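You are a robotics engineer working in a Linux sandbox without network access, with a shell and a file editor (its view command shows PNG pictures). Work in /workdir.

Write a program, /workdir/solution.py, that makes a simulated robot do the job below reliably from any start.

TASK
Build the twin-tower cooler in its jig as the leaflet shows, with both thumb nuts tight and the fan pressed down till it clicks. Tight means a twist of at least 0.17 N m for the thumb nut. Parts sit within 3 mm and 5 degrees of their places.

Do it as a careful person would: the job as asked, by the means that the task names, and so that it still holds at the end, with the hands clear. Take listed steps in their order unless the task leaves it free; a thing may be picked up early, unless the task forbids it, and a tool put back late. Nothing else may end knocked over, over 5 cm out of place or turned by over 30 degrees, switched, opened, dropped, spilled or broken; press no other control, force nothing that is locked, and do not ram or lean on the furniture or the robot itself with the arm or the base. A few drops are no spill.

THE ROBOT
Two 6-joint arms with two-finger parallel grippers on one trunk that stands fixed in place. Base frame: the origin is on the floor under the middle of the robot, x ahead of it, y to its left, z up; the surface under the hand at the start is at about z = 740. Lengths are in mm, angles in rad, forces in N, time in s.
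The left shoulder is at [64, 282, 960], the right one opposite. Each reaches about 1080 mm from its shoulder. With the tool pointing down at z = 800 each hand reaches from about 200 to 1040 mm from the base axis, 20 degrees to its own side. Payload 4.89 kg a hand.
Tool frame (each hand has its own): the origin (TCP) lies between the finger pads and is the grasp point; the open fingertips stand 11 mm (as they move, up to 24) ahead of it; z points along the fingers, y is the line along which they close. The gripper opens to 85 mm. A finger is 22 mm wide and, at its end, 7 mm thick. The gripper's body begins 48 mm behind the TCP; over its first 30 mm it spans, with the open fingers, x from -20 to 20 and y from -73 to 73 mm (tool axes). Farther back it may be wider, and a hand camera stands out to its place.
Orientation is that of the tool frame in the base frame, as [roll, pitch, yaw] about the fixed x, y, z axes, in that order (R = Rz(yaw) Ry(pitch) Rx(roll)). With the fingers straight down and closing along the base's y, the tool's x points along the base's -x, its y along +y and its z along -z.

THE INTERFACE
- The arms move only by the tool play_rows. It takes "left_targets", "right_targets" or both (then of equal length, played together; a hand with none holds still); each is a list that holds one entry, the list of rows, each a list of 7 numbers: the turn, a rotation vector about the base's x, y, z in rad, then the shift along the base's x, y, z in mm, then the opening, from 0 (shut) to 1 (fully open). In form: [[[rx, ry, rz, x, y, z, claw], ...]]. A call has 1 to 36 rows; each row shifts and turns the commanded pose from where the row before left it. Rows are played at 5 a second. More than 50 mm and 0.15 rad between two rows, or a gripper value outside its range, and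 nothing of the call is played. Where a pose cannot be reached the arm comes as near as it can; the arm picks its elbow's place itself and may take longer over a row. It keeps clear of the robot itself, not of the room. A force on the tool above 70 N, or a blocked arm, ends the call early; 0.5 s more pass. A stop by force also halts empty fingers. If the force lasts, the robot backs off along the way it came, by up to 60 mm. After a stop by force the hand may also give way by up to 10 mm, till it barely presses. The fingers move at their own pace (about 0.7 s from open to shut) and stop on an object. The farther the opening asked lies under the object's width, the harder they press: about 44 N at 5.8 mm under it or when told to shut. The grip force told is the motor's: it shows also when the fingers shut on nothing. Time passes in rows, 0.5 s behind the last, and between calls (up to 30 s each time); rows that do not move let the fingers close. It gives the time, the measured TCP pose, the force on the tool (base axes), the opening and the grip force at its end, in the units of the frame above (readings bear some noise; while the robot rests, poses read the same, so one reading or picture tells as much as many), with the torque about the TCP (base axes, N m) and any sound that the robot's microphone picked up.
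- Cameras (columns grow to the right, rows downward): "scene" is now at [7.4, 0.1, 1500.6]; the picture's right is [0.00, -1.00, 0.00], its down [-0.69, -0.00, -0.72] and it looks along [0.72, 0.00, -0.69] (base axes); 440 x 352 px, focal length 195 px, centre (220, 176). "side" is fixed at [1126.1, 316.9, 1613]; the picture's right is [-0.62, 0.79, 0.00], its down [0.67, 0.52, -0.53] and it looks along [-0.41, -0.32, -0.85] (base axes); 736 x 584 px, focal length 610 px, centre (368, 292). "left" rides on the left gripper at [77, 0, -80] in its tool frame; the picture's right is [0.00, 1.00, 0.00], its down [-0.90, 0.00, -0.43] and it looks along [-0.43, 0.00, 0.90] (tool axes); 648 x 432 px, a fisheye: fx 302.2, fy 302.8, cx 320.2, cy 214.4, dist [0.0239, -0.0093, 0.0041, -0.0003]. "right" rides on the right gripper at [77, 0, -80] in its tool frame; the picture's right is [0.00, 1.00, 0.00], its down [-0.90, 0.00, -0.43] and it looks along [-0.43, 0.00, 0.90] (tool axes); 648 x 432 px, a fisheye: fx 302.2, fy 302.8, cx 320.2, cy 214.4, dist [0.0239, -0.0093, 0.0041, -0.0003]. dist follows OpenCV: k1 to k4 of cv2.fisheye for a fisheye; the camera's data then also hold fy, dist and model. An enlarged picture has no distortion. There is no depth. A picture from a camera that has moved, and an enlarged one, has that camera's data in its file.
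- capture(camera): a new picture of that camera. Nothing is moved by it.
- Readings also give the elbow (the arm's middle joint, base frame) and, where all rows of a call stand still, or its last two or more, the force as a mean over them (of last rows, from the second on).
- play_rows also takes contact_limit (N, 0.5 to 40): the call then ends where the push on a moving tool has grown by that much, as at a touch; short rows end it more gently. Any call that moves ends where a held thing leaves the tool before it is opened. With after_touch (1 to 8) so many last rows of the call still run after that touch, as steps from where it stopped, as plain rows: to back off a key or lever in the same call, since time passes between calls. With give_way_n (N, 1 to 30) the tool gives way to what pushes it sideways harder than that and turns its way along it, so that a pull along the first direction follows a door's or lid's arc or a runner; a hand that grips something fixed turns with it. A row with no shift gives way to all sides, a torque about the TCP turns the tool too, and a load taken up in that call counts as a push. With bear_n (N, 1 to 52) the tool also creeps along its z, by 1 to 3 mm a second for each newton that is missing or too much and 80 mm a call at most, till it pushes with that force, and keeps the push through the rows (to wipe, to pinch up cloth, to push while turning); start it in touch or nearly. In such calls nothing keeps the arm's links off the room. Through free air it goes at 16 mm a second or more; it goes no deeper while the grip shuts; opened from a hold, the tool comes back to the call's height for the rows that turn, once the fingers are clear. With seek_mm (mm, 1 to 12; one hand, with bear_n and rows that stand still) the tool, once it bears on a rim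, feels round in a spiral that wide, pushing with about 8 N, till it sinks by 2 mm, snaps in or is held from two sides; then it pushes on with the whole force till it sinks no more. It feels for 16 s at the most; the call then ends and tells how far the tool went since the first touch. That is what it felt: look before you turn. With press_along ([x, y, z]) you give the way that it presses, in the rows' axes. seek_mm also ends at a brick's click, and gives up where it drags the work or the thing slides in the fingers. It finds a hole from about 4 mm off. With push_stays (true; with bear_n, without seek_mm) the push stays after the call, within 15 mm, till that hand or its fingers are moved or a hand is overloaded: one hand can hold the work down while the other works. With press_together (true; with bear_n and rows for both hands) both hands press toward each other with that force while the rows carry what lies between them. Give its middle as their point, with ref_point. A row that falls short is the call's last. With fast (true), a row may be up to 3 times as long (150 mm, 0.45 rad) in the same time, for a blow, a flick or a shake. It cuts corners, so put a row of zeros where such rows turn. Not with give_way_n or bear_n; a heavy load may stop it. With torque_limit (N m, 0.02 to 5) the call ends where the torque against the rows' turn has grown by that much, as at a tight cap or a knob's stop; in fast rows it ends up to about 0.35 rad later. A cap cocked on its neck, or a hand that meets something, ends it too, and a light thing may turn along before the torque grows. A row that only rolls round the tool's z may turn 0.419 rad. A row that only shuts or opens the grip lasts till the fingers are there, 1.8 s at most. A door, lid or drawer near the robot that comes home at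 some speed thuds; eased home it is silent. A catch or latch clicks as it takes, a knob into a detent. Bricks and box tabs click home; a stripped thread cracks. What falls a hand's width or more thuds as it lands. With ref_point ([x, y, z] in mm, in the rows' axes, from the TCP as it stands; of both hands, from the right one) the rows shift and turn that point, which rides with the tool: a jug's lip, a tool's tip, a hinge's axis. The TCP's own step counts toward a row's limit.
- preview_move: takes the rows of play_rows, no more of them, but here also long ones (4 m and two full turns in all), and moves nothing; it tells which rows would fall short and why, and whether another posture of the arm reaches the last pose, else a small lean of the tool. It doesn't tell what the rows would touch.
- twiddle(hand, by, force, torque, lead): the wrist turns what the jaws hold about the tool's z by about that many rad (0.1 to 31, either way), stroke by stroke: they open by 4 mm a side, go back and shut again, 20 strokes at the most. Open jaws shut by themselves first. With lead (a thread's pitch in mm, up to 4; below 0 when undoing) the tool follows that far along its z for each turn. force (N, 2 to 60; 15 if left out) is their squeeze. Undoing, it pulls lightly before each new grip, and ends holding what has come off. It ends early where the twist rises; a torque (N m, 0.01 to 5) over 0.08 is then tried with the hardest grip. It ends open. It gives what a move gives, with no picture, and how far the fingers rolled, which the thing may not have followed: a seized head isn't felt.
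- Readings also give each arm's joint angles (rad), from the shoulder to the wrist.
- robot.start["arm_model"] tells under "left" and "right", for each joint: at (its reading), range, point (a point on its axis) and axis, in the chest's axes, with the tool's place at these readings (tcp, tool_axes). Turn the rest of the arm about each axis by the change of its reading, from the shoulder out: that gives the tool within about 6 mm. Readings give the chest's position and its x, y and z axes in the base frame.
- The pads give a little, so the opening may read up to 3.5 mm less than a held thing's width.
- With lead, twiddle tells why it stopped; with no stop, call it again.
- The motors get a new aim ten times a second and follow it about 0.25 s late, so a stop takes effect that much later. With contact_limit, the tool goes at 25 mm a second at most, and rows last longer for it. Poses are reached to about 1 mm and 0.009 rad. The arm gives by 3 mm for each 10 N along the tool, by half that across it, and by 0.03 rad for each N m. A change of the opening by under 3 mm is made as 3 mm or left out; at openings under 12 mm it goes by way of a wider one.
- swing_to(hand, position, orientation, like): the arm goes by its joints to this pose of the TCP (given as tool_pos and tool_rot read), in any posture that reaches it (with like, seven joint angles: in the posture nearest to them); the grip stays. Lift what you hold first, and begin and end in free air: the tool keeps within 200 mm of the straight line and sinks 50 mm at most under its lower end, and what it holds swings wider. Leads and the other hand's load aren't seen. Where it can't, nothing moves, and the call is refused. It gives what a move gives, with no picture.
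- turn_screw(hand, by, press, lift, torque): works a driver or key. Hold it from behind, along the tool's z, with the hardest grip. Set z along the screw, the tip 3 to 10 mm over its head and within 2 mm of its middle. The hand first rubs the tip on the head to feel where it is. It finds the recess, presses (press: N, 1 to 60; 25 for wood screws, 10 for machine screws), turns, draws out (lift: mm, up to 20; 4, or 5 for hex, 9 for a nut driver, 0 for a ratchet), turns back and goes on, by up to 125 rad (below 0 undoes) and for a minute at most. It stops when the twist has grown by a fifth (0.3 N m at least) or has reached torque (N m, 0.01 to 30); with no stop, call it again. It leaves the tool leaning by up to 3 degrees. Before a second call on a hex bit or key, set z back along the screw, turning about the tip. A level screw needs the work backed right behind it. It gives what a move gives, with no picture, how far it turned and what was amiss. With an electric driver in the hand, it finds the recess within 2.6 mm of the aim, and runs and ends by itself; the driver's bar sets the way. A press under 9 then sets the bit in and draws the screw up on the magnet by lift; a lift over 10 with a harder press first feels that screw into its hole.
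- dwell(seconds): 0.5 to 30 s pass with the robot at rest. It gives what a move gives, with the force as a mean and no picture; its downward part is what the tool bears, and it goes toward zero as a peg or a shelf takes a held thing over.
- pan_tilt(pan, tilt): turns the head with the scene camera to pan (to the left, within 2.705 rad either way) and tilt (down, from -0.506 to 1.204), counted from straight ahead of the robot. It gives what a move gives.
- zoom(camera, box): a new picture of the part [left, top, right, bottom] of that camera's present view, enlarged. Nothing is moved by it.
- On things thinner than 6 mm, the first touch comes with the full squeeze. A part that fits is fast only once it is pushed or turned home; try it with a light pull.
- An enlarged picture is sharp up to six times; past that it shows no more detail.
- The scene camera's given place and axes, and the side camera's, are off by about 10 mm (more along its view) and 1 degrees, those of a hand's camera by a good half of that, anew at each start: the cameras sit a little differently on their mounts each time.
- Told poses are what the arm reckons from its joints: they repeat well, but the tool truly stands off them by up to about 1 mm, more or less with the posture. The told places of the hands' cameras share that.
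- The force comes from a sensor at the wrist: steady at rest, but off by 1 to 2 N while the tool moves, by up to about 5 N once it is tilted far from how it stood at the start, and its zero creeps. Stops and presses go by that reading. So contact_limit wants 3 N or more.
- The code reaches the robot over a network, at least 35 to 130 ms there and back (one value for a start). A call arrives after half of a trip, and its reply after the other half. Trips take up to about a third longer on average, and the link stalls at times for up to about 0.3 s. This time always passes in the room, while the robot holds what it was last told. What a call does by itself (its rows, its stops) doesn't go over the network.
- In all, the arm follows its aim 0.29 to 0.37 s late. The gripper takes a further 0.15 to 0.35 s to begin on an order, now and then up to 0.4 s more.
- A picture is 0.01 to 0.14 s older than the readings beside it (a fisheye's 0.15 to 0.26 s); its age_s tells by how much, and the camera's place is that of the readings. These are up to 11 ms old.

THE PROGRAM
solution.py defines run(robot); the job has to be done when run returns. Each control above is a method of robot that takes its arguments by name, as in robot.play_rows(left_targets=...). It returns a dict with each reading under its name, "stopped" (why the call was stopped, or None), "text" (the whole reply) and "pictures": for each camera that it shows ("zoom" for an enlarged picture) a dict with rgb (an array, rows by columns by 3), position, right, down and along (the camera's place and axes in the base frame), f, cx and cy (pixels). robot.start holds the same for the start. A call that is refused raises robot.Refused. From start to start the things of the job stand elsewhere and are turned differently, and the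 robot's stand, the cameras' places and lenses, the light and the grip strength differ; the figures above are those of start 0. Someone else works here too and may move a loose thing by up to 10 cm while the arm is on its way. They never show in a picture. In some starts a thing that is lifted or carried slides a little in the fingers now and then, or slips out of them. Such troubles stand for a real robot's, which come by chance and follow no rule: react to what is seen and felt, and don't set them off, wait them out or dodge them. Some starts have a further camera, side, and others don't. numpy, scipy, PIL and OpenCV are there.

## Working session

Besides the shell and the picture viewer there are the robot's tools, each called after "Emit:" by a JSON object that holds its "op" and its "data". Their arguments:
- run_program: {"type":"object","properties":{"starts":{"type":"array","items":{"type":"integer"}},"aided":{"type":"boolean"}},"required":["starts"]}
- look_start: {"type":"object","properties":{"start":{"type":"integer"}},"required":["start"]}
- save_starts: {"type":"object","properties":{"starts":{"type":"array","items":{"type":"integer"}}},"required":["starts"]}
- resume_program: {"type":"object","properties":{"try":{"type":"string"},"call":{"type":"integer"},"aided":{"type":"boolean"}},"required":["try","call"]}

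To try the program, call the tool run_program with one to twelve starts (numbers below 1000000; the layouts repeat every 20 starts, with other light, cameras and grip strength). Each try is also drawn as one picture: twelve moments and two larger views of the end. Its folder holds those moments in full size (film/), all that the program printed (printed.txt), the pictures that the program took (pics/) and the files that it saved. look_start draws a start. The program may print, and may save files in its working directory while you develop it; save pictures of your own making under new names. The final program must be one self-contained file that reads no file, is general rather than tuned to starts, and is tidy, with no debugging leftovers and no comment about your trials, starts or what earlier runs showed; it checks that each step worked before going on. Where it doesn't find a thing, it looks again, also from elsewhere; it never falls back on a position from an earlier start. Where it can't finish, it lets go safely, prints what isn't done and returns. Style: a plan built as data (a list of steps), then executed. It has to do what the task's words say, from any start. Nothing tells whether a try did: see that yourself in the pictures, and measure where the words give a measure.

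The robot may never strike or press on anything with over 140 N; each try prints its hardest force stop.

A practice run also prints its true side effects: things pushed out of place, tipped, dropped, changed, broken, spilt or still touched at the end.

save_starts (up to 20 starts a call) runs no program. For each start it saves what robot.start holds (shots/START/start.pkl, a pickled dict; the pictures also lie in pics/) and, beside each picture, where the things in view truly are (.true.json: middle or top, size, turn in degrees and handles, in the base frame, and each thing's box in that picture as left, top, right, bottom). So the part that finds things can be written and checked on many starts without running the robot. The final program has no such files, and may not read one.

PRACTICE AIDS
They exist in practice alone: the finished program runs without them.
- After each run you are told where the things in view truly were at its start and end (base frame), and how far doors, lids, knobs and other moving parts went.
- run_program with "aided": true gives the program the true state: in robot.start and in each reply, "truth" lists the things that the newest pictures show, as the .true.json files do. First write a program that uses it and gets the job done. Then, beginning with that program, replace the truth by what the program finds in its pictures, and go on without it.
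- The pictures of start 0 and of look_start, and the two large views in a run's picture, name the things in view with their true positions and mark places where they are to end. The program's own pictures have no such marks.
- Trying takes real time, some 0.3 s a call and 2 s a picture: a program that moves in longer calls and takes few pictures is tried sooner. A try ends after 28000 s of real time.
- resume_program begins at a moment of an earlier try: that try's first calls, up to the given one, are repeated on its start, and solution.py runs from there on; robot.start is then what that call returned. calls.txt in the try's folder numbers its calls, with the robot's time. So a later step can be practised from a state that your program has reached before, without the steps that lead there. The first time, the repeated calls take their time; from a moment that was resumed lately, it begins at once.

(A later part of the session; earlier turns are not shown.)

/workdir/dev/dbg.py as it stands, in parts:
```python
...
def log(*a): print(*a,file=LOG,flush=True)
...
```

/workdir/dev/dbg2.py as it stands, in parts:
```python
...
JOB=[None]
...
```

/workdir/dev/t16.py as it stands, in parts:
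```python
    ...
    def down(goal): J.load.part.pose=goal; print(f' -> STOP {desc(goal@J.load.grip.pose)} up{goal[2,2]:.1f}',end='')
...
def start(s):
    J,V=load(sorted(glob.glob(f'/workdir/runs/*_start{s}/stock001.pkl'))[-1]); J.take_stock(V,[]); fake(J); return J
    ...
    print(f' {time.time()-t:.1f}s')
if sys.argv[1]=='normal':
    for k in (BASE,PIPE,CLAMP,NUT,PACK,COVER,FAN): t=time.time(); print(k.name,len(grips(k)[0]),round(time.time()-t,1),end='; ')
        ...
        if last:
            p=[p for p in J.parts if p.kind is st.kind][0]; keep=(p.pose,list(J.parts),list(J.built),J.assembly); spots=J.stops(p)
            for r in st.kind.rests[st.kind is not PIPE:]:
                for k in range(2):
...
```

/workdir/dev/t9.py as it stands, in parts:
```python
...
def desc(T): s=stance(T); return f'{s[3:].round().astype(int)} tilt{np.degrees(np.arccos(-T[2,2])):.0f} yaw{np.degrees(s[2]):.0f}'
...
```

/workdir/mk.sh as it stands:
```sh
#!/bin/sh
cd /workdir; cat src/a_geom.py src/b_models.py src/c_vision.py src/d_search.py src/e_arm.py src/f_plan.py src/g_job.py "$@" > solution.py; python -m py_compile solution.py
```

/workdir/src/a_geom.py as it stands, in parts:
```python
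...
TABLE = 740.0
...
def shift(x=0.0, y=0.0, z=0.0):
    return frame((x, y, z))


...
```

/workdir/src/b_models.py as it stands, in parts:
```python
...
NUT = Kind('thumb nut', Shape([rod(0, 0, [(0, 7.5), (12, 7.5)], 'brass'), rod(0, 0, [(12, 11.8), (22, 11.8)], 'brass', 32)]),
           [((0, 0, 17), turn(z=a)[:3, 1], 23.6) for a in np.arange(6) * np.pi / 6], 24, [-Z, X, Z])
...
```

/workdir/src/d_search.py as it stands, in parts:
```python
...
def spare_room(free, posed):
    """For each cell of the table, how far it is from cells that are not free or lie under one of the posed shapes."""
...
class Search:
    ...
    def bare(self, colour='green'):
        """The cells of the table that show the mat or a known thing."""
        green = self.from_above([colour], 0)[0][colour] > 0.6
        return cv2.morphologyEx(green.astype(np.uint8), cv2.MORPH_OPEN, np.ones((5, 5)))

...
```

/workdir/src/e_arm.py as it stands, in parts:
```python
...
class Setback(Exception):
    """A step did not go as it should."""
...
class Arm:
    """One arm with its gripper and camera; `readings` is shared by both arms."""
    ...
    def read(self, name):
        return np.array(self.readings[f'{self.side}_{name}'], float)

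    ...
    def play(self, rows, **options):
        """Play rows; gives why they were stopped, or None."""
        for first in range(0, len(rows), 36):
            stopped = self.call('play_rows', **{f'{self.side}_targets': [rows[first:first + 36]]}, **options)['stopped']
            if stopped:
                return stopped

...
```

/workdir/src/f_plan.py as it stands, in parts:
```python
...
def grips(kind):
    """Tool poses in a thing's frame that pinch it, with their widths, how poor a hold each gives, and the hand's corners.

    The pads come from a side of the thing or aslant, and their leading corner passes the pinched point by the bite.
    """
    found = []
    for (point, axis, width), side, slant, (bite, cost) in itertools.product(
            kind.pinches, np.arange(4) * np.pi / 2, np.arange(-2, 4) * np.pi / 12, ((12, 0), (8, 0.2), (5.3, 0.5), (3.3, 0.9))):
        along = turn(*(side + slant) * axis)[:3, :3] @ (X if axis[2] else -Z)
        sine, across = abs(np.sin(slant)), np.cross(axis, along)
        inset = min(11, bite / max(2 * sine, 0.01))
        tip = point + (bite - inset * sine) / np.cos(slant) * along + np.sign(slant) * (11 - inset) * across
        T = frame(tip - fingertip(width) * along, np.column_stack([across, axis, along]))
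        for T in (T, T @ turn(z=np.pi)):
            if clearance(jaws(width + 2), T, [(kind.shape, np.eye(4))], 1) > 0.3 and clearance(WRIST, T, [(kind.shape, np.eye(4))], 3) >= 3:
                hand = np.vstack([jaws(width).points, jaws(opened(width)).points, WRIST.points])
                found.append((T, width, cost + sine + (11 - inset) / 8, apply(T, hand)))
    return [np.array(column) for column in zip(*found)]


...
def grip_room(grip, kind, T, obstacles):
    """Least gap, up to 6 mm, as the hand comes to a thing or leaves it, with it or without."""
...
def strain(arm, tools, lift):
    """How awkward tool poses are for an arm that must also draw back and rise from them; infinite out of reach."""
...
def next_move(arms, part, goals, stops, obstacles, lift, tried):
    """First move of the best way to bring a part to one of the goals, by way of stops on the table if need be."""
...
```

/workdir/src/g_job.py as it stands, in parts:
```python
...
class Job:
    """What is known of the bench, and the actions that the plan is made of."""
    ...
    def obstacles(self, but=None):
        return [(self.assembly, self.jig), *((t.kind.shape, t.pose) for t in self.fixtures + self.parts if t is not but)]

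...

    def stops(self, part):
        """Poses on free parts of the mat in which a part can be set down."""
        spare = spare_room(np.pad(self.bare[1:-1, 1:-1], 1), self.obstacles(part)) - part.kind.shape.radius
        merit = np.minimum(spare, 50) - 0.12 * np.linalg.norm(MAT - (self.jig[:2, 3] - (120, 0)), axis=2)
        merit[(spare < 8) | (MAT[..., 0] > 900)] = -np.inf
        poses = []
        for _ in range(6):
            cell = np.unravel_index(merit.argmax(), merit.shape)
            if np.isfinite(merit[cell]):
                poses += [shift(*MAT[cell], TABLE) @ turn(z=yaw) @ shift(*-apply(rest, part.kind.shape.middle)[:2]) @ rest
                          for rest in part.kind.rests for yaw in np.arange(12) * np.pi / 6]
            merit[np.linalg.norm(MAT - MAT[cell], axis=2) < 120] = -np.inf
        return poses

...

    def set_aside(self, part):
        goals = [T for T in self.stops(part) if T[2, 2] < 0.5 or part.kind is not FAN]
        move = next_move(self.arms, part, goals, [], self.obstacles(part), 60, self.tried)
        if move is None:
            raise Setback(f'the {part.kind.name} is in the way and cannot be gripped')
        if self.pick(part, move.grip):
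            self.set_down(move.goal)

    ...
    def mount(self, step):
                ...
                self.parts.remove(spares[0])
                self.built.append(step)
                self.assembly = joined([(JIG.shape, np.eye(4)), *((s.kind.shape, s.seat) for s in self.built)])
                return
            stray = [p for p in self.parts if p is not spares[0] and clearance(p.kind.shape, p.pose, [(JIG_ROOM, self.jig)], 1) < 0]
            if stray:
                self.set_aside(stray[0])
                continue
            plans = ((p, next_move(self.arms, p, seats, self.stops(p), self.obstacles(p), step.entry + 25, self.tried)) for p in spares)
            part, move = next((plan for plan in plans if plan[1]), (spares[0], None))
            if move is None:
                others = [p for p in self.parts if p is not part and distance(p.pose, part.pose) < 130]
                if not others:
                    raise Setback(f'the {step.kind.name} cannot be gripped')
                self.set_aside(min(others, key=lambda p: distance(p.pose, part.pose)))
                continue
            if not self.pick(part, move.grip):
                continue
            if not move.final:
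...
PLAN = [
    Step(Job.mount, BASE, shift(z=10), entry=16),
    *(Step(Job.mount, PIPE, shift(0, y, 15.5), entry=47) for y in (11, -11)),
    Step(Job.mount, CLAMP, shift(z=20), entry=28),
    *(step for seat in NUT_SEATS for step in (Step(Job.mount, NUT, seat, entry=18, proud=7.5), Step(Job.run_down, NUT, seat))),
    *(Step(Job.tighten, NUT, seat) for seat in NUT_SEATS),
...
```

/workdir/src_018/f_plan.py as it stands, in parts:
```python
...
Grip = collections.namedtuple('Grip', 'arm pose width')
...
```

```bash
cd /workdir && sed -i 's/entry=47) for y in (11, -11))/entry=47) for y in (-11, 11))/' src/g_job.py && python - <<'E'
import sys
sys.argv=['x','normal']
s=open('dev/t16.py').read(); exec(s[:s.index("if sys.argv[1]=='normal'")])
J=start(131); poses,widths,costs,hands=grips(NUT)
T=shift(600,-100,TABLE)@NUT.rests[2]; print(T)
clear=(hands@T[2,:3]).min(1)+T[2,3]>TABLE
print(clear.sum())
for g in np.flatnonzero(clear)[:30]:
    G=Grip(J.arms[1],poses[g],widths[g]); print(g,desc(T@poses[g]),strain(J.arms[1],T@poses[g],60),grip_room(G,NUT,T,[]))
E
```

```text
[[  -1.    0.    0.  600.]
 [   0.    1.    0. -100.]
 [  -0.    0.   -1.  762.]
 [   0.    0.    0.    1.]]
72
102 [ 595 -100  768] tilt30 yaw0 3.0796678469209766 2.2000000000000455
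103 [ 595 -100  768] tilt30 yaw-174 inf 2.2000000000000455
110 [ 599 -100  768] tilt15 yaw0 0.7700620928945063 2.2000000000000455
111 [ 599 -100  768] tilt15 yaw-178 inf 2.2000000000000455
118 [ 600 -100  766] tilt0 yaw0 0.0 2.2000000000000455
119 [ 600 -100  766] tilt0 yaw-180 inf 2.2000000000000455
126 [ 601 -100  768] tilt15 yaw0 0.770062092894504 2.2000000000000455
127 [ 601 -100  768] tilt15 yaw-178 inf 2.2000000000000455
134 [ 605 -100  768] tilt30 yaw0 3.079667846920969 2.2000000000000455
135 [ 605 -100  768] tilt30 yaw-174 inf 2.2000000000000455
142 [ 609 -100  767] tilt45 yaw0 7.426965493857686 2.199999999999932
143 [ 609 -100  767] tilt45 yaw-166 inf 2.199999999999932
294 [596 -98 768] tilt30 yaw-29 3.108674197867079 2.2000000000000455
295 [596 -98 768] tilt30 yaw146 inf 2.2000000000000455
302 [599 -99 768] tilt15 yaw-30 0.8024144735323214 2.2000000000000455
303 [599 -99 768] tilt15 yaw149 inf 2.2000000000000455
310 [ 600 -100  766] tilt0 yaw-30 0.03349364905389032 2.2000000000000455
311 [ 600 -100  766] tilt0 yaw150 inf 2.2000000000000455
318 [ 601 -101  768] tilt15 yaw-30 0.8024144735323191 2.2000000000000455
319 [ 601 -101  768] tilt15 yaw149 inf 2.2000000000000455
326 [ 604 -102  768] tilt30 yaw-29 3.1086741978670864 2.2000000000000455
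327 [ 604 -102  768] tilt30 yaw146 inf 2.2000000000000455
334 [ 608 -105  767] tilt45 yaw-28 6.950798836276988 2.199999999999932
335 [ 608 -105  767] tilt45 yaw140 inf 2.199999999999932
486 [598 -96 768] tilt30 yaw-59 3.1879210223940295 2.2000000000000455
487 [598 -96 768] tilt30 yaw117 3.4044273733401393 2.2000000000000455
494 [599 -99 768] tilt15 yaw-60 0.8908028211806375 2.2000000000000455
495 [599 -99 768] tilt15 yaw119 1.1322842777529045 2.2000000000000455
502 [ 600 -100  766] tilt0 yaw-60 0.12499999999999997 2.2000000000000455
503 [ 600 -100  766] tilt0 yaw120 0.37500000000000006 2.2000000000000455
```

```bash
cd /workdir && python - <<'E'
import sys
sys.argv=['x','normal']
s=open('dev/t16.py').read(); exec(s[:s.index("if sys.argv[1]=='normal'")])
J=start(131); poses,widths,costs,hands=grips(NUT)
for r in (1,2):
    T=shift(560,50,TABLE)@NUT.rests[r]
    clear=(hands@T[2,:3]).min(1)+T[2,3]>TABLE
    print([(int(g),round(np.degrees(np.arccos(-(T@poses[g])[2,2])))) for g in np.flatnonzero(clear) if g<192 and g%2==0])
E
```

```text
[(146, 30), (148, 30), (150, 30), (154, 15), (156, 15), (158, 15), (162, 0), (164, 0), (166, 0), (170, 15), (172, 15), (174, 15), (178, 30), (180, 30), (182, 30), (186, 45), (188, 45), (190, 45)]
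[(102, 30), (110, 15), (118, 0), (126, 15), (134, 30), (142, 45)]
```

```bash
cd /workdir && sed -i 's/np.arange(-2, 4) \* np.pi \/ 12/np.arange(-3, 4) * np.pi \/ 12/' src/f_plan.py && sed -i 's/for r in st.kind.rests\[st.kind is not PIPE:\]:/for r in st.kind.rests[st.kind is not PIPE:] if st.kind.name[-4:] in sys.argv[3] else ():/' dev/t16.py && (python dev/t16.py rests 136 "pipe nut" > /tmp/a.txt 2>&1 &) ; python dev/t16.py rests 131 "pipe nut"; sleep 20; cat /tmp/a.txt
```

```text
 pipe [-0.  1. -0.] | r w8 [ 600 -440  766] tilt45 yaw-27 tip0.7 -> [648  96 847] tilt45 yaw-0 0.4s
 pipe [-0.  1. -0.] | l w8 [807 425 768] tilt30 yaw-55 tip0.7 -> [646   4 842] tilt60 yaw-0 2.3s
b nut [ 1. -0. -0.] | r w23.6 [ 503 -204  769] tilt45 yaw31 tip3.9 -> STOP [533  50 766] tilt45 yaw0 up1.0 | l w23.6 [550  50 773] tilt0 yaw0 tip9.0 -> [714  50 803] tilt0 yaw90 6.6s
b nut [ 1. -0. -0.] | l w23.6 [555  53 768] tilt0 yaw35 tip3.9 -> STOP [496 155 768] tilt0 yaw0 up0.0 | l w23.6 [505 155 769] tilt45 yaw0 tip3.9 -> STOP [533  50 766] tilt45 yaw0 up1.0 | l w23.6 [550  50 773] tilt0 yaw0 tip9.0 -> [714  50 803] tilt0 yaw90 11.3s
b nut [ 0. -0.  1.] | l w60.0 [503 301 787] tilt0 yaw-45 tip28.0 -> STOP [509  58 773] tilt0 yaw0 up0.0 SETBACK the thumb nut cannot be gripped 1.5s
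b nut [ 0. -0.  1.] | r w50 [ 591 -239  766] tilt0 yaw-23 tip4.5 -> STOP [ 582 -180  765] tilt0 yaw-0 up1.0 | l w50 [ 582 -180  765] tilt0 yaw-0 tip4.2 -> STOP [ 582 -180  765] tilt0 yaw-0 up1.0 | l w50 [ 582 -180  765] tilt0 yaw-0 tip4.2 -> STOP [ 582 -180  765] tilt0 yaw-0 up1.0 | l w50 [ 582 -180  765] tilt0 yaw-0 tip4.2 -> STOP [ 582 -180  765] tilt0 yaw-0 up1.0 | l w50 [ 582 -180  765] tilt0 yaw-0 tip4.2 -> STOP [ 582 -180  765] tilt0 yaw-0 up1.0 | l w50 [ 582 -180  765] tilt0 yaw-0 tip4.2 -> STOP [ 582 -180  765] tilt0 yaw-0 up1.0 | l w50 [ 582 -180  765] tilt0 yaw-0 tip4.2 -> STOP [ 582 -180  765] tilt0 yaw-0 up1.0 | l w50 [ 582 -180  765] tilt0 yaw-0 tip4.2 -> STOP [ 582 -180  765] tilt0 yaw-0 up1.0 | l w50 [ 582 -180  765] tilt0 yaw-0 tip4.2 -> STOP [ 582 -180  765] tilt0 yaw-0 up1.0 | l w50 [ 582 -180  765] tilt0 yaw-0 tip4.2 -> STOP [ 582 -180  765] tilt0 yaw-0 up1.0 SETBACK the thumb nut does not get to its seat 13.8s
 pipe [-0.  1. -0.] | r w8 [ 822 -223  768] tilt30 yaw115 tip0.7 -> [796  46 842] tilt60 yaw0 1.4s
 pipe [-0.  1. -0.] | l w8 [744 338 765] tilt0 yaw47 tip0.7 -> STOP [683 329 765] tilt0 yaw-30 up0.0 | l w8 [686 428 766] tilt45 yaw57 tip0.7 -> [797  46 847] tilt45 yaw0 1.8s
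b nut [ 1. -0. -0.] | r w23.6 [ 701 -156  769] tilt45 yaw-23 tip3.9 -> STOP [696 115 766] tilt45 yaw0 up1.0 | l w23.6 [712 115 773] tilt0 yaw0 tip9.0 -> [863   0 803] tilt0 yaw-90 4.7s
b nut [ 1. -0. -0.] | r w23.6 [ 856 -201  769] tilt45 yaw22 tip3.9 -> STOP [ 696 -165  766] tilt45 yaw-57 up1.0 | r w23.6 [ 688 -150  773] tilt0 yaw-0 tip9.0 -> [863   0 803] tilt0 yaw-90 4.3s
b nut [ 0. -0.  1.] | r w56 [ 779 -172  766] tilt0 yaw-8 tip5.8 -> STOP [ 722 -168  766] tilt0 yaw0 up1.0 | r w56 [ 955 -158  764] tilt15 yaw33 tip1.7 -> STOP [709 115 764] tilt15 yaw0 up1.0 SETBACK the thumb nut cannot be gripped 2.8s
b nut [ 0. -0.  1.] | r w56 [ 726 -324  765] tilt0 yaw33 tip5.5 -> STOP [ 725 -352  766] tilt0 yaw0 up1.0 | r w56 [ 725 -352  766] tilt0 yaw0 tip6.0 -> STOP [ 725 -352  766] tilt0 yaw0 up1.0 | r w56 [ 725 -352  766] tilt0 yaw0 tip6.0 -> STOP [ 725 -352  766] tilt0 yaw0 up1.0 | r w56 [ 725 -352  766] tilt0 yaw0 tip6.0 -> STOP [ 725 -352  766] tilt0 yaw0 up1.0 | r w56 [ 725 -352  766] tilt0 yaw0 tip6.0 -> STOP [ 725 -352  766] tilt0 yaw0 up1.0 | r w56 [ 725 -352  766] tilt0 yaw0 tip6.0 -> STOP [ 725 -352  766] tilt0 yaw0 up1.0 | r w56 [ 725 -352  766] tilt0 yaw0 tip6.0 -> STOP [ 725 -352  766] tilt0 yaw0 up1.0 | r w56 [ 725 -352  766] tilt0 yaw0 tip6.0 -> STOP [ 725 -352  766] tilt0 yaw0 up1.0 | r w56 [ 725 -352  766] tilt0 yaw0 tip6.0 -> STOP [ 725 -352  766] tilt0 yaw0 up1.0 | r w56 [ 725 -352  766] tilt0 yaw0 tip6.0 -> STOP [ 725 -352  766] tilt0 yaw0 up1.0 SETBACK the thumb nut does not get to its seat 7.5s
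```

```bash
cd /workdir && sed -i 's/np.arange(-3, 4) \* np.pi \/ 12/np.arange(-4, 5) * np.pi \/ 12/' src/f_plan.py && python - <<'E'
p='/workdir/src/g_job.py'; s=open(p).read()
def sub(*pairs):
    global s
    for a,b in pairs:
        assert s.count(a)==1,(a,s.count(a))
        s=s.replace(a,b)
sub(("""    def stops(self, part):
        \"\"\"Poses on free parts of the mat in which a part can be set down.\"\"\"
        spare = spare_room(np.pad(self.bare[1:-1, 1:-1], 1), self.obstacles(part))""","""    def stops(self, part, obstacles):
        \"\"\"Poses on free parts of the mat in which a part can be set down.\"\"\"
        spare = spare_room(np.pad(self.bare[1:-1, 1:-1], 1), obstacles)"""),
("for T in self.stops(part) if","for T in self.stops(part, self.obstacles()) if"),
("""            plans = ((p, next_move(self.arms, p, seats, self.stops(p), self.obstacles(p), step.entry + 25, self.tried)) for p in spares)
            part, move = next((plan for plan in plans if plan[1]), (spares[0], None))
""","""            plans = ((p, self.plan(p, seats, step.entry + 25)) for p in spares)
            part, move = next((plan for plan in plans if plan[1]), (spares[0], None))
"""),
("""    def set_aside(self, part):""","""    def plan(self, part, goals, lift):
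        others = self.obstacles(part)
        return next_move(self.arms, part, goals, self.stops(part, others), others, lift, self.tried)

    def set_aside(self, part):"""))
open(p,'w').write(s)
E
sed -i 's/spots=J.stops(p)/spots=J.stops(p,J.obstacles(p))/' dev/t16.py;  (python dev/t16.py rests 136 "nut" > /tmp/a.txt 2>&1 &) ; python dev/t16.py rests 131 "nut"; sleep 20; cat /tmp/a.txt
```

```text
(no output)
```

```bash
cd /workdir && (python dev/t16.py rests 136 " nut" > /tmp/a.txt 2>&1 &) ; python dev/t16.py rests 131 " nut"; sleep 10; cat /tmp/a.txt
```

```text
b nut [ 1. -0. -0.] | l w23.6 [633 194 769] tilt45 yaw58 tip3.9 -> STOP [507 155 766] tilt45 yaw0 up1.0 | l w23.6 [490 155 773] tilt0 yaw0 tip9.0 -> [714  50 803] tilt0 yaw90 9.4s
b nut [ 1. -0. -0.] | r w23.6 [ 577 -153  769] tilt45 yaw32 tip3.9 -> STOP [ 507 -212  766] tilt45 yaw0 up1.0 | l w23.6 [ 490 -212  773] tilt0 yaw0 tip9.0 -> [714  50 803] tilt0 yaw90 5.6s
b nut [ 0. -0.  1.] | r w50 [ 591 -239  766] tilt0 yaw-23 tip4.5 -> STOP [510  58 765] tilt0 yaw-0 up1.0 | l w56 [ 464 -110  764] tilt0 yaw-27 tip4.2 -> STOP [ 582 -180  764] tilt0 yaw0 up1.0 | l w56 [ 582 -180  764] tilt0 yaw0 tip4.2 -> STOP [490 150 764] tilt0 yaw0 up1.0 SETBACK the thumb nut cannot be gripped 5.5s
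b nut [ 0. -0.  1.] | l w50 [510  58 765] tilt0 yaw-0 tip4.2 -> STOP [ 568 -178  765] tilt0 yaw-0 up1.0 | l w56 [552 -55 767] tilt0 yaw42 tip6.8 -> STOP [485   8 766] tilt0 yaw0 up1.0 | l w56 [485   8 766] tilt0 yaw0 tip6.0 -> STOP [560 -78 766] tilt0 yaw0 up1.0 | l w56 [490 150 764] tilt0 yaw0 tip4.2 -> STOP [490  -2 764] tilt0 yaw0 up1.0 | l w56 [490  -2 764] tilt0 yaw0 tip4.2 -> STOP [495 115 764] tilt0 yaw0 up1.0 | l w56 [495 115 764] tilt0 yaw0 tip4.2 -> STOP [490  -2 764] tilt0 yaw0 up1.0 | l w56 [490  -2 764] tilt0 yaw0 tip4.2 -> STOP [495 115 764] tilt0 yaw0 up1.0 | l w56 [495 115 764] tilt0 yaw0 tip4.2 -> STOP [490  -2 764] tilt0 yaw0 up1.0 | l w56 [490  -2 764] tilt0 yaw0 tip4.2 -> STOP [495 115 764] tilt0 yaw0 up1.0 | l w56 [495 115 764] tilt0 yaw0 tip4.2 -> STOP [490  -2 764] tilt0 yaw0 up1.0 SETBACK the thumb nut does not get to its seat 14.7s
b nut [ 1. -0. -0.] | r w23.6 [ 825 -302  768] tilt0 yaw28 tip3.9 -> STOP [ 690 -155  768] tilt0 yaw-60 up0.0 | r w23.6 [ 695 -163  769] tilt45 yaw-57 tip3.9 -> STOP [696 115 766] tilt45 yaw0 up1.0 | l w23.6 [712 115 773] tilt0 yaw0 tip9.0 -> [863   0 803] tilt0 yaw-90 12.2s
b nut [ 1. -0. -0.] | l w23.6 [723 126 769] tilt45 yaw44 tip3.9 -> STOP [696 115 766] tilt45 yaw0 up1.0 | l w23.6 [712 115 773] tilt0 yaw0 tip9.0 -> [863   0 803] tilt0 yaw-90 5.6s
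b nut [ 0. -0.  1.] | r w56 [ 779 -172  766] tilt0 yaw-8 tip5.8 -> STOP [ 822 -402  766] tilt0 yaw0 up1.0 | r w60.0 [666 -52 766] tilt0 yaw0 tip6.8 -> STOP [ 796 -200  766] tilt0 yaw0 up0.0 | r w60.0 [ 796 -200  766] tilt0 yaw0 tip6.8 -> STOP [656 -62 766] tilt0 yaw0 up0.0 | r w60.0 [656 -62 766] tilt0 yaw0 tip6.8 -> STOP [ 796 -200  766] tilt0 yaw0 up0.0 | r w60.0 [ 796 -200  766] tilt0 yaw0 tip6.8 -> STOP [656 -62 766] tilt0 yaw0 up0.0 | r w60.0 [656 -62 766] tilt0 yaw0 tip6.8 -> STOP [ 796 -200  766] tilt0 yaw0 up0.0 | r w60.0 [ 796 -200  766] tilt0 yaw0 tip6.8 -> STOP [656 -62 766] tilt0 yaw0 up0.0 | r w60.0 [656 -62 766] tilt0 yaw0 tip6.8 -> STOP [ 796 -200  766] tilt0 yaw0 up0.0 | r w60.0 [ 796 -200  766] tilt0 yaw0 tip6.8 -> STOP [656 -62 766] tilt0 yaw0 up0.0 | r w60.0 [656 -62 766] tilt0 yaw0 tip6.8 -> STOP [ 796 -200  766] tilt0 yaw0 up0.0 SETBACK the thumb nut does not get to its seat 7.6s
b nut [ 0. -0.  1.] | r w56 [ 955 -158  764] tilt15 yaw33 tip1.7 -> STOP [671 -72 764] tilt15 yaw0 up1.0 | r w60.0 [ 796 -200  766] tilt0 yaw0 tip6.8 -> STOP [ 681 -460  766] tilt0 yaw0 up0.0 SETBACK the thumb nut cannot be gripped 2.5s
```

```bash
cd /workdir && sed -i 's|inset = min(11, bite / max(2 \* sine, 0.01))|inset = min(11, 0.75 * bite / max(sine, 0.01))|' src/f_plan.py && (python dev/t16.py rests 136 " nut" > /tmp/a.txt 2>&1 &) ; python dev/t16.py rests 131 " nut" | cut -c1-500; sleep 10; cut -c1-500 /tmp/a.txt
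```

```text
b nut [ 1. -0. -0.] | l w23.6 [631 191 769] tilt45 yaw58 tip3.9 -> STOP [507 155 770] tilt45 yaw0 up1.0 | l w23.6 [490 155 773] tilt0 yaw0 tip9.0 -> [714  50 803] tilt0 yaw90 5.0s
b nut [ 1. -0. -0.] | r w23.6 [ 574 -156  769] tilt45 yaw32 tip3.9 -> STOP [ 507 -212  770] tilt45 yaw0 up1.0 | l w23.6 [ 490 -212  773] tilt0 yaw0 tip9.0 -> [714  50 803] tilt0 yaw90 5.3s
b nut [ 0. -0.  1.] | r w23.6 [ 503 -204  763] tilt60 yaw30 tip1.7 -> STOP [478 155 767] tilt30 yaw0 up0.0 | l w23.6 [509 155 769] tilt45 yaw0 tip3.9 -> STOP [533  50 770] tilt45 yaw0 up1.0 | l w23.6 [550  50 773] tilt0 yaw0 tip9.0 -> [714  50 803] tilt0 yaw90 9.6s
b nut [ 0. -0.  1.] | l w23.6 [550  50 766] tilt0 yaw5 tip1.7 -> STOP [490 155 766] tilt0 yaw0 up-1.0 | l w23.6 [503 163 763] tilt60 yaw27 tip1.7 -> STOP [478 155 767] tilt30 yaw0 up0.0 | l w23.6 [509 155 769] tilt45 yaw0 tip3.9 -> STOP [533  50 770] tilt45 yaw0 up1.0 | l w23.6 [550  50 773] tilt0 yaw0 tip9.0 -> [714  50 803] tilt0 yaw90 15.2s
b nut [ 1. -0. -0.] | r w23.6 [ 825 -302  768] tilt0 yaw28 tip3.9 -> STOP [ 690 -155  768] tilt0 yaw-60 up0.0 | r w23.6 [ 697 -167  769] tilt45 yaw-57 tip3.9 -> STOP [696 115 770] tilt45 yaw0 up1.0 | l w23.6 [712 115 773] tilt0 yaw0 tip9.0 -> [863   0 803] tilt0 yaw-90 9.4s
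b nut [ 1. -0. -0.] | l w23.6 [726 129 769] tilt45 yaw44 tip3.9 -> STOP [696 115 770] tilt45 yaw0 up1.0 | l w23.6 [712 115 773] tilt0 yaw0 tip9.0 -> [863   0 803] tilt0 yaw-90 5.2s
b nut [ 0. -0.  1.] | r w23.6 [ 688 -150  766] tilt0 yaw35 tip1.7 -> STOP [ 688 -150  766] tilt0 yaw-30 up-1.0 | r w23.6 [ 688 -166  763] tilt60 yaw-81 tip1.7 -> STOP [706 104 767] tilt30 yaw59 up0.0 | l w23.6 [722 132 769] tilt45 yaw57 tip3.9 -> STOP [696 115 770] tilt45 yaw0 up1.0 | l w23.6 [712 115 773] tilt0 yaw0 tip9.0 -> [863   0 803] tilt0 yaw-90 15.4s
b nut [ 0. -0.  1.] | r w23.6 [ 870 -195  766] tilt0 yaw-37 tip1.7 -> STOP [ 688 -150  766] tilt0 yaw30 up-1.0 | r w23.6 [ 688 -166  763] tilt60 yaw-81 tip1.7 -> STOP [706 104 767] tilt30 yaw59 up0.0 | l w23.6 [722 132 769] tilt45 yaw57 tip3.9 -> STOP [696 115 770] tilt45 yaw0 up1.0 | l w23.6 [712 115 773] tilt0 yaw0 tip9.0 -> [863   0 803] tilt0 yaw-90 16.9s
```

```bash
cd /workdir && cat > dev/drop.py <<'E'
DROP={}
_init=Job.__init__
def init(self,robot):
    _init(self,robot)
    rng=DROP['rng']=np.random.default_rng(int(abs(robot.start['left_tool_pos'][0])*10+abs(robot.start['right_tool_pos'][1])*7)+DROPSEED)
    DROP['todo']={i for i,s in enumerate(PLAN) if s.action.__name__=='mount' and rng.random()<DROPP.get(s.kind.name,DROPP['*'])}
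    log('will drop',[(i,PLAN[i].kind.name) for i in sorted(DROP['todo'])])
Job.__init__=init
_insert=Job.insert
def insert(self,step,goal):
    i=PLAN.index(step)
    if i in DROP['todo']: DROP['todo'].discard(i); DROP['now']=True
    return _insert(self,step,goal)
Job.insert=insert
_go=Arm.go
def go(self,*goals,step=40.0):
    if DROP.pop('now',False):
        rows=self.rows(goals,step); k=min(len(rows)-2,int(DROP['rng'].integers(1,8)))
        self.opening=min(85,self.width+12)
        rows=rows[:k]+[r[:6]+[self.opening/85] for r in rows[k:k+4]]
        self.play(rows); JOB[0].load=None
        log('!! DROPPED at row',k); raise Setback('test drop')
    return _go(self,*goals,step=step)
Arm.go=go
E
echo "DROPSEED=0; DROPP={'*':0.3,'heat pipe':0.5,'fin pack':0.15,'grooved base':0.4,'clamp block':0.4,'fan':0.4}" > dev/dropcfg.py
./mk.sh dev/dbg.py dev/dbg2.py dev/dropcfg.py dev/drop.py; python dev/t9.py runs/018_start140/stock013.pkl; python dev/t9.py runs/018_start144/stock015.pkl; python dev/t16.py normal 131 | cut -c1-250
```

```text
aflet[1123  47 875]t0 older[896 284 760]t0  rest[717 168 752]t0 fan[677 310 759]t90 cover[858 -346 748]t0 cover[777 -223 748]t0  pack[965 -12 756]t0  pack[988 -231 755]t0  pack[867 -122 755]t0  pack[653 -182 755]t0 block[654 47 750]t0 b nut[641 -259 751]t0 b nut[643 -363 751]t0  pipe[845 306 811]t32 ([array([844.55, 305.83, 811.24])], False) 13
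aflet[1129  56 875]t0 older[849 235 760]t0  rest[676 230 752]t0  pipe[796 259 747]t89 fan[673 -63 759]t90 cover[766 -436 747]t0 cover[769 -319 747]t0  pack[994 -252 756]t0  pack[932 -115 756]t0  pack[643 -182 756]t0  pack[804 -164 755]t0 block[684 52 751]t0 b nut[923 -43 751]t0 b nut[975 -26 751]t0 ([], False) 2
grooved base 1382 1.0; heat pipe 2180 1.7; clamp block 1752 0.7; thumb nut 1728 0.5; fin pack 864 0.4; tower cover 864 0.3; fan 656 0.5; start 131
 base | l w72 [571 170 767] tilt0 yaw16 tip11.4 -> [681  50 778] tilt0 yaw90 0.5s
 pipe | l w8 [717 235 843] tilt1 yaw9 tip78.3 -> [692   4 850] tilt0 yaw-0 0.3s
 pipe | l w8 [782 245 842] tilt1 yaw9 tip77.2 -> [670   4 850] tilt0 yaw-0 0.4s
block | l w8 [537  69 775] tilt0 yaw87 tip10.1 -> [681  50 795] tilt0 yaw90 1.0s
b nut | l w23.6 [640 191 773] tilt0 yaw2 tip8.6 -> [648  50 803] tilt0 yaw90 2.1s
b nut | r w23.6 [ 764 -105  773] tilt0 yaw7 tip8.9 -> [714  50 803] tilt0 yaw90 1.8s
 pack | l w50 [552 -55 768] tilt0 yaw-48 tip6.8 -> [681  96 821] tilt0 yaw-0 0.6s
 pack | r w50 [ 685 -104  767] tilt0 yaw74 tip6.2 -> [681   4 821] tilt0 yaw-0 0.6s
 pack | r w50 [ 755 -302  768] tilt0 yaw-65 tip6.7 -> [681  96 851] tilt0 yaw-0 0.6s
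 pack | r w50 [ 665 -355  768] tilt0 yaw-82 tip6.5 -> [681   4 851] tilt0 yaw-0 0.6s
cover | l w50 [ 464 -110  765] tilt0 yaw63 tip4.2 -> [681  96 879] tilt0 yaw-0 0.8s
cover | r w50 [ 591 -239  766] tilt0 yaw-23 tip4.5 -> [681   4 879] tilt0 yaw-0 0.7s
fan | l w60.0 [503 301 787] tilt0 yaw-45 tip28.0 -> STOP [527 -84 773] tilt0 yaw-60 up0.0 | r w26.0 [497 -33 769] tilt60 yaw107 tip7.8 -> [681  39 883] tilt30 yaw88 1.1s
```

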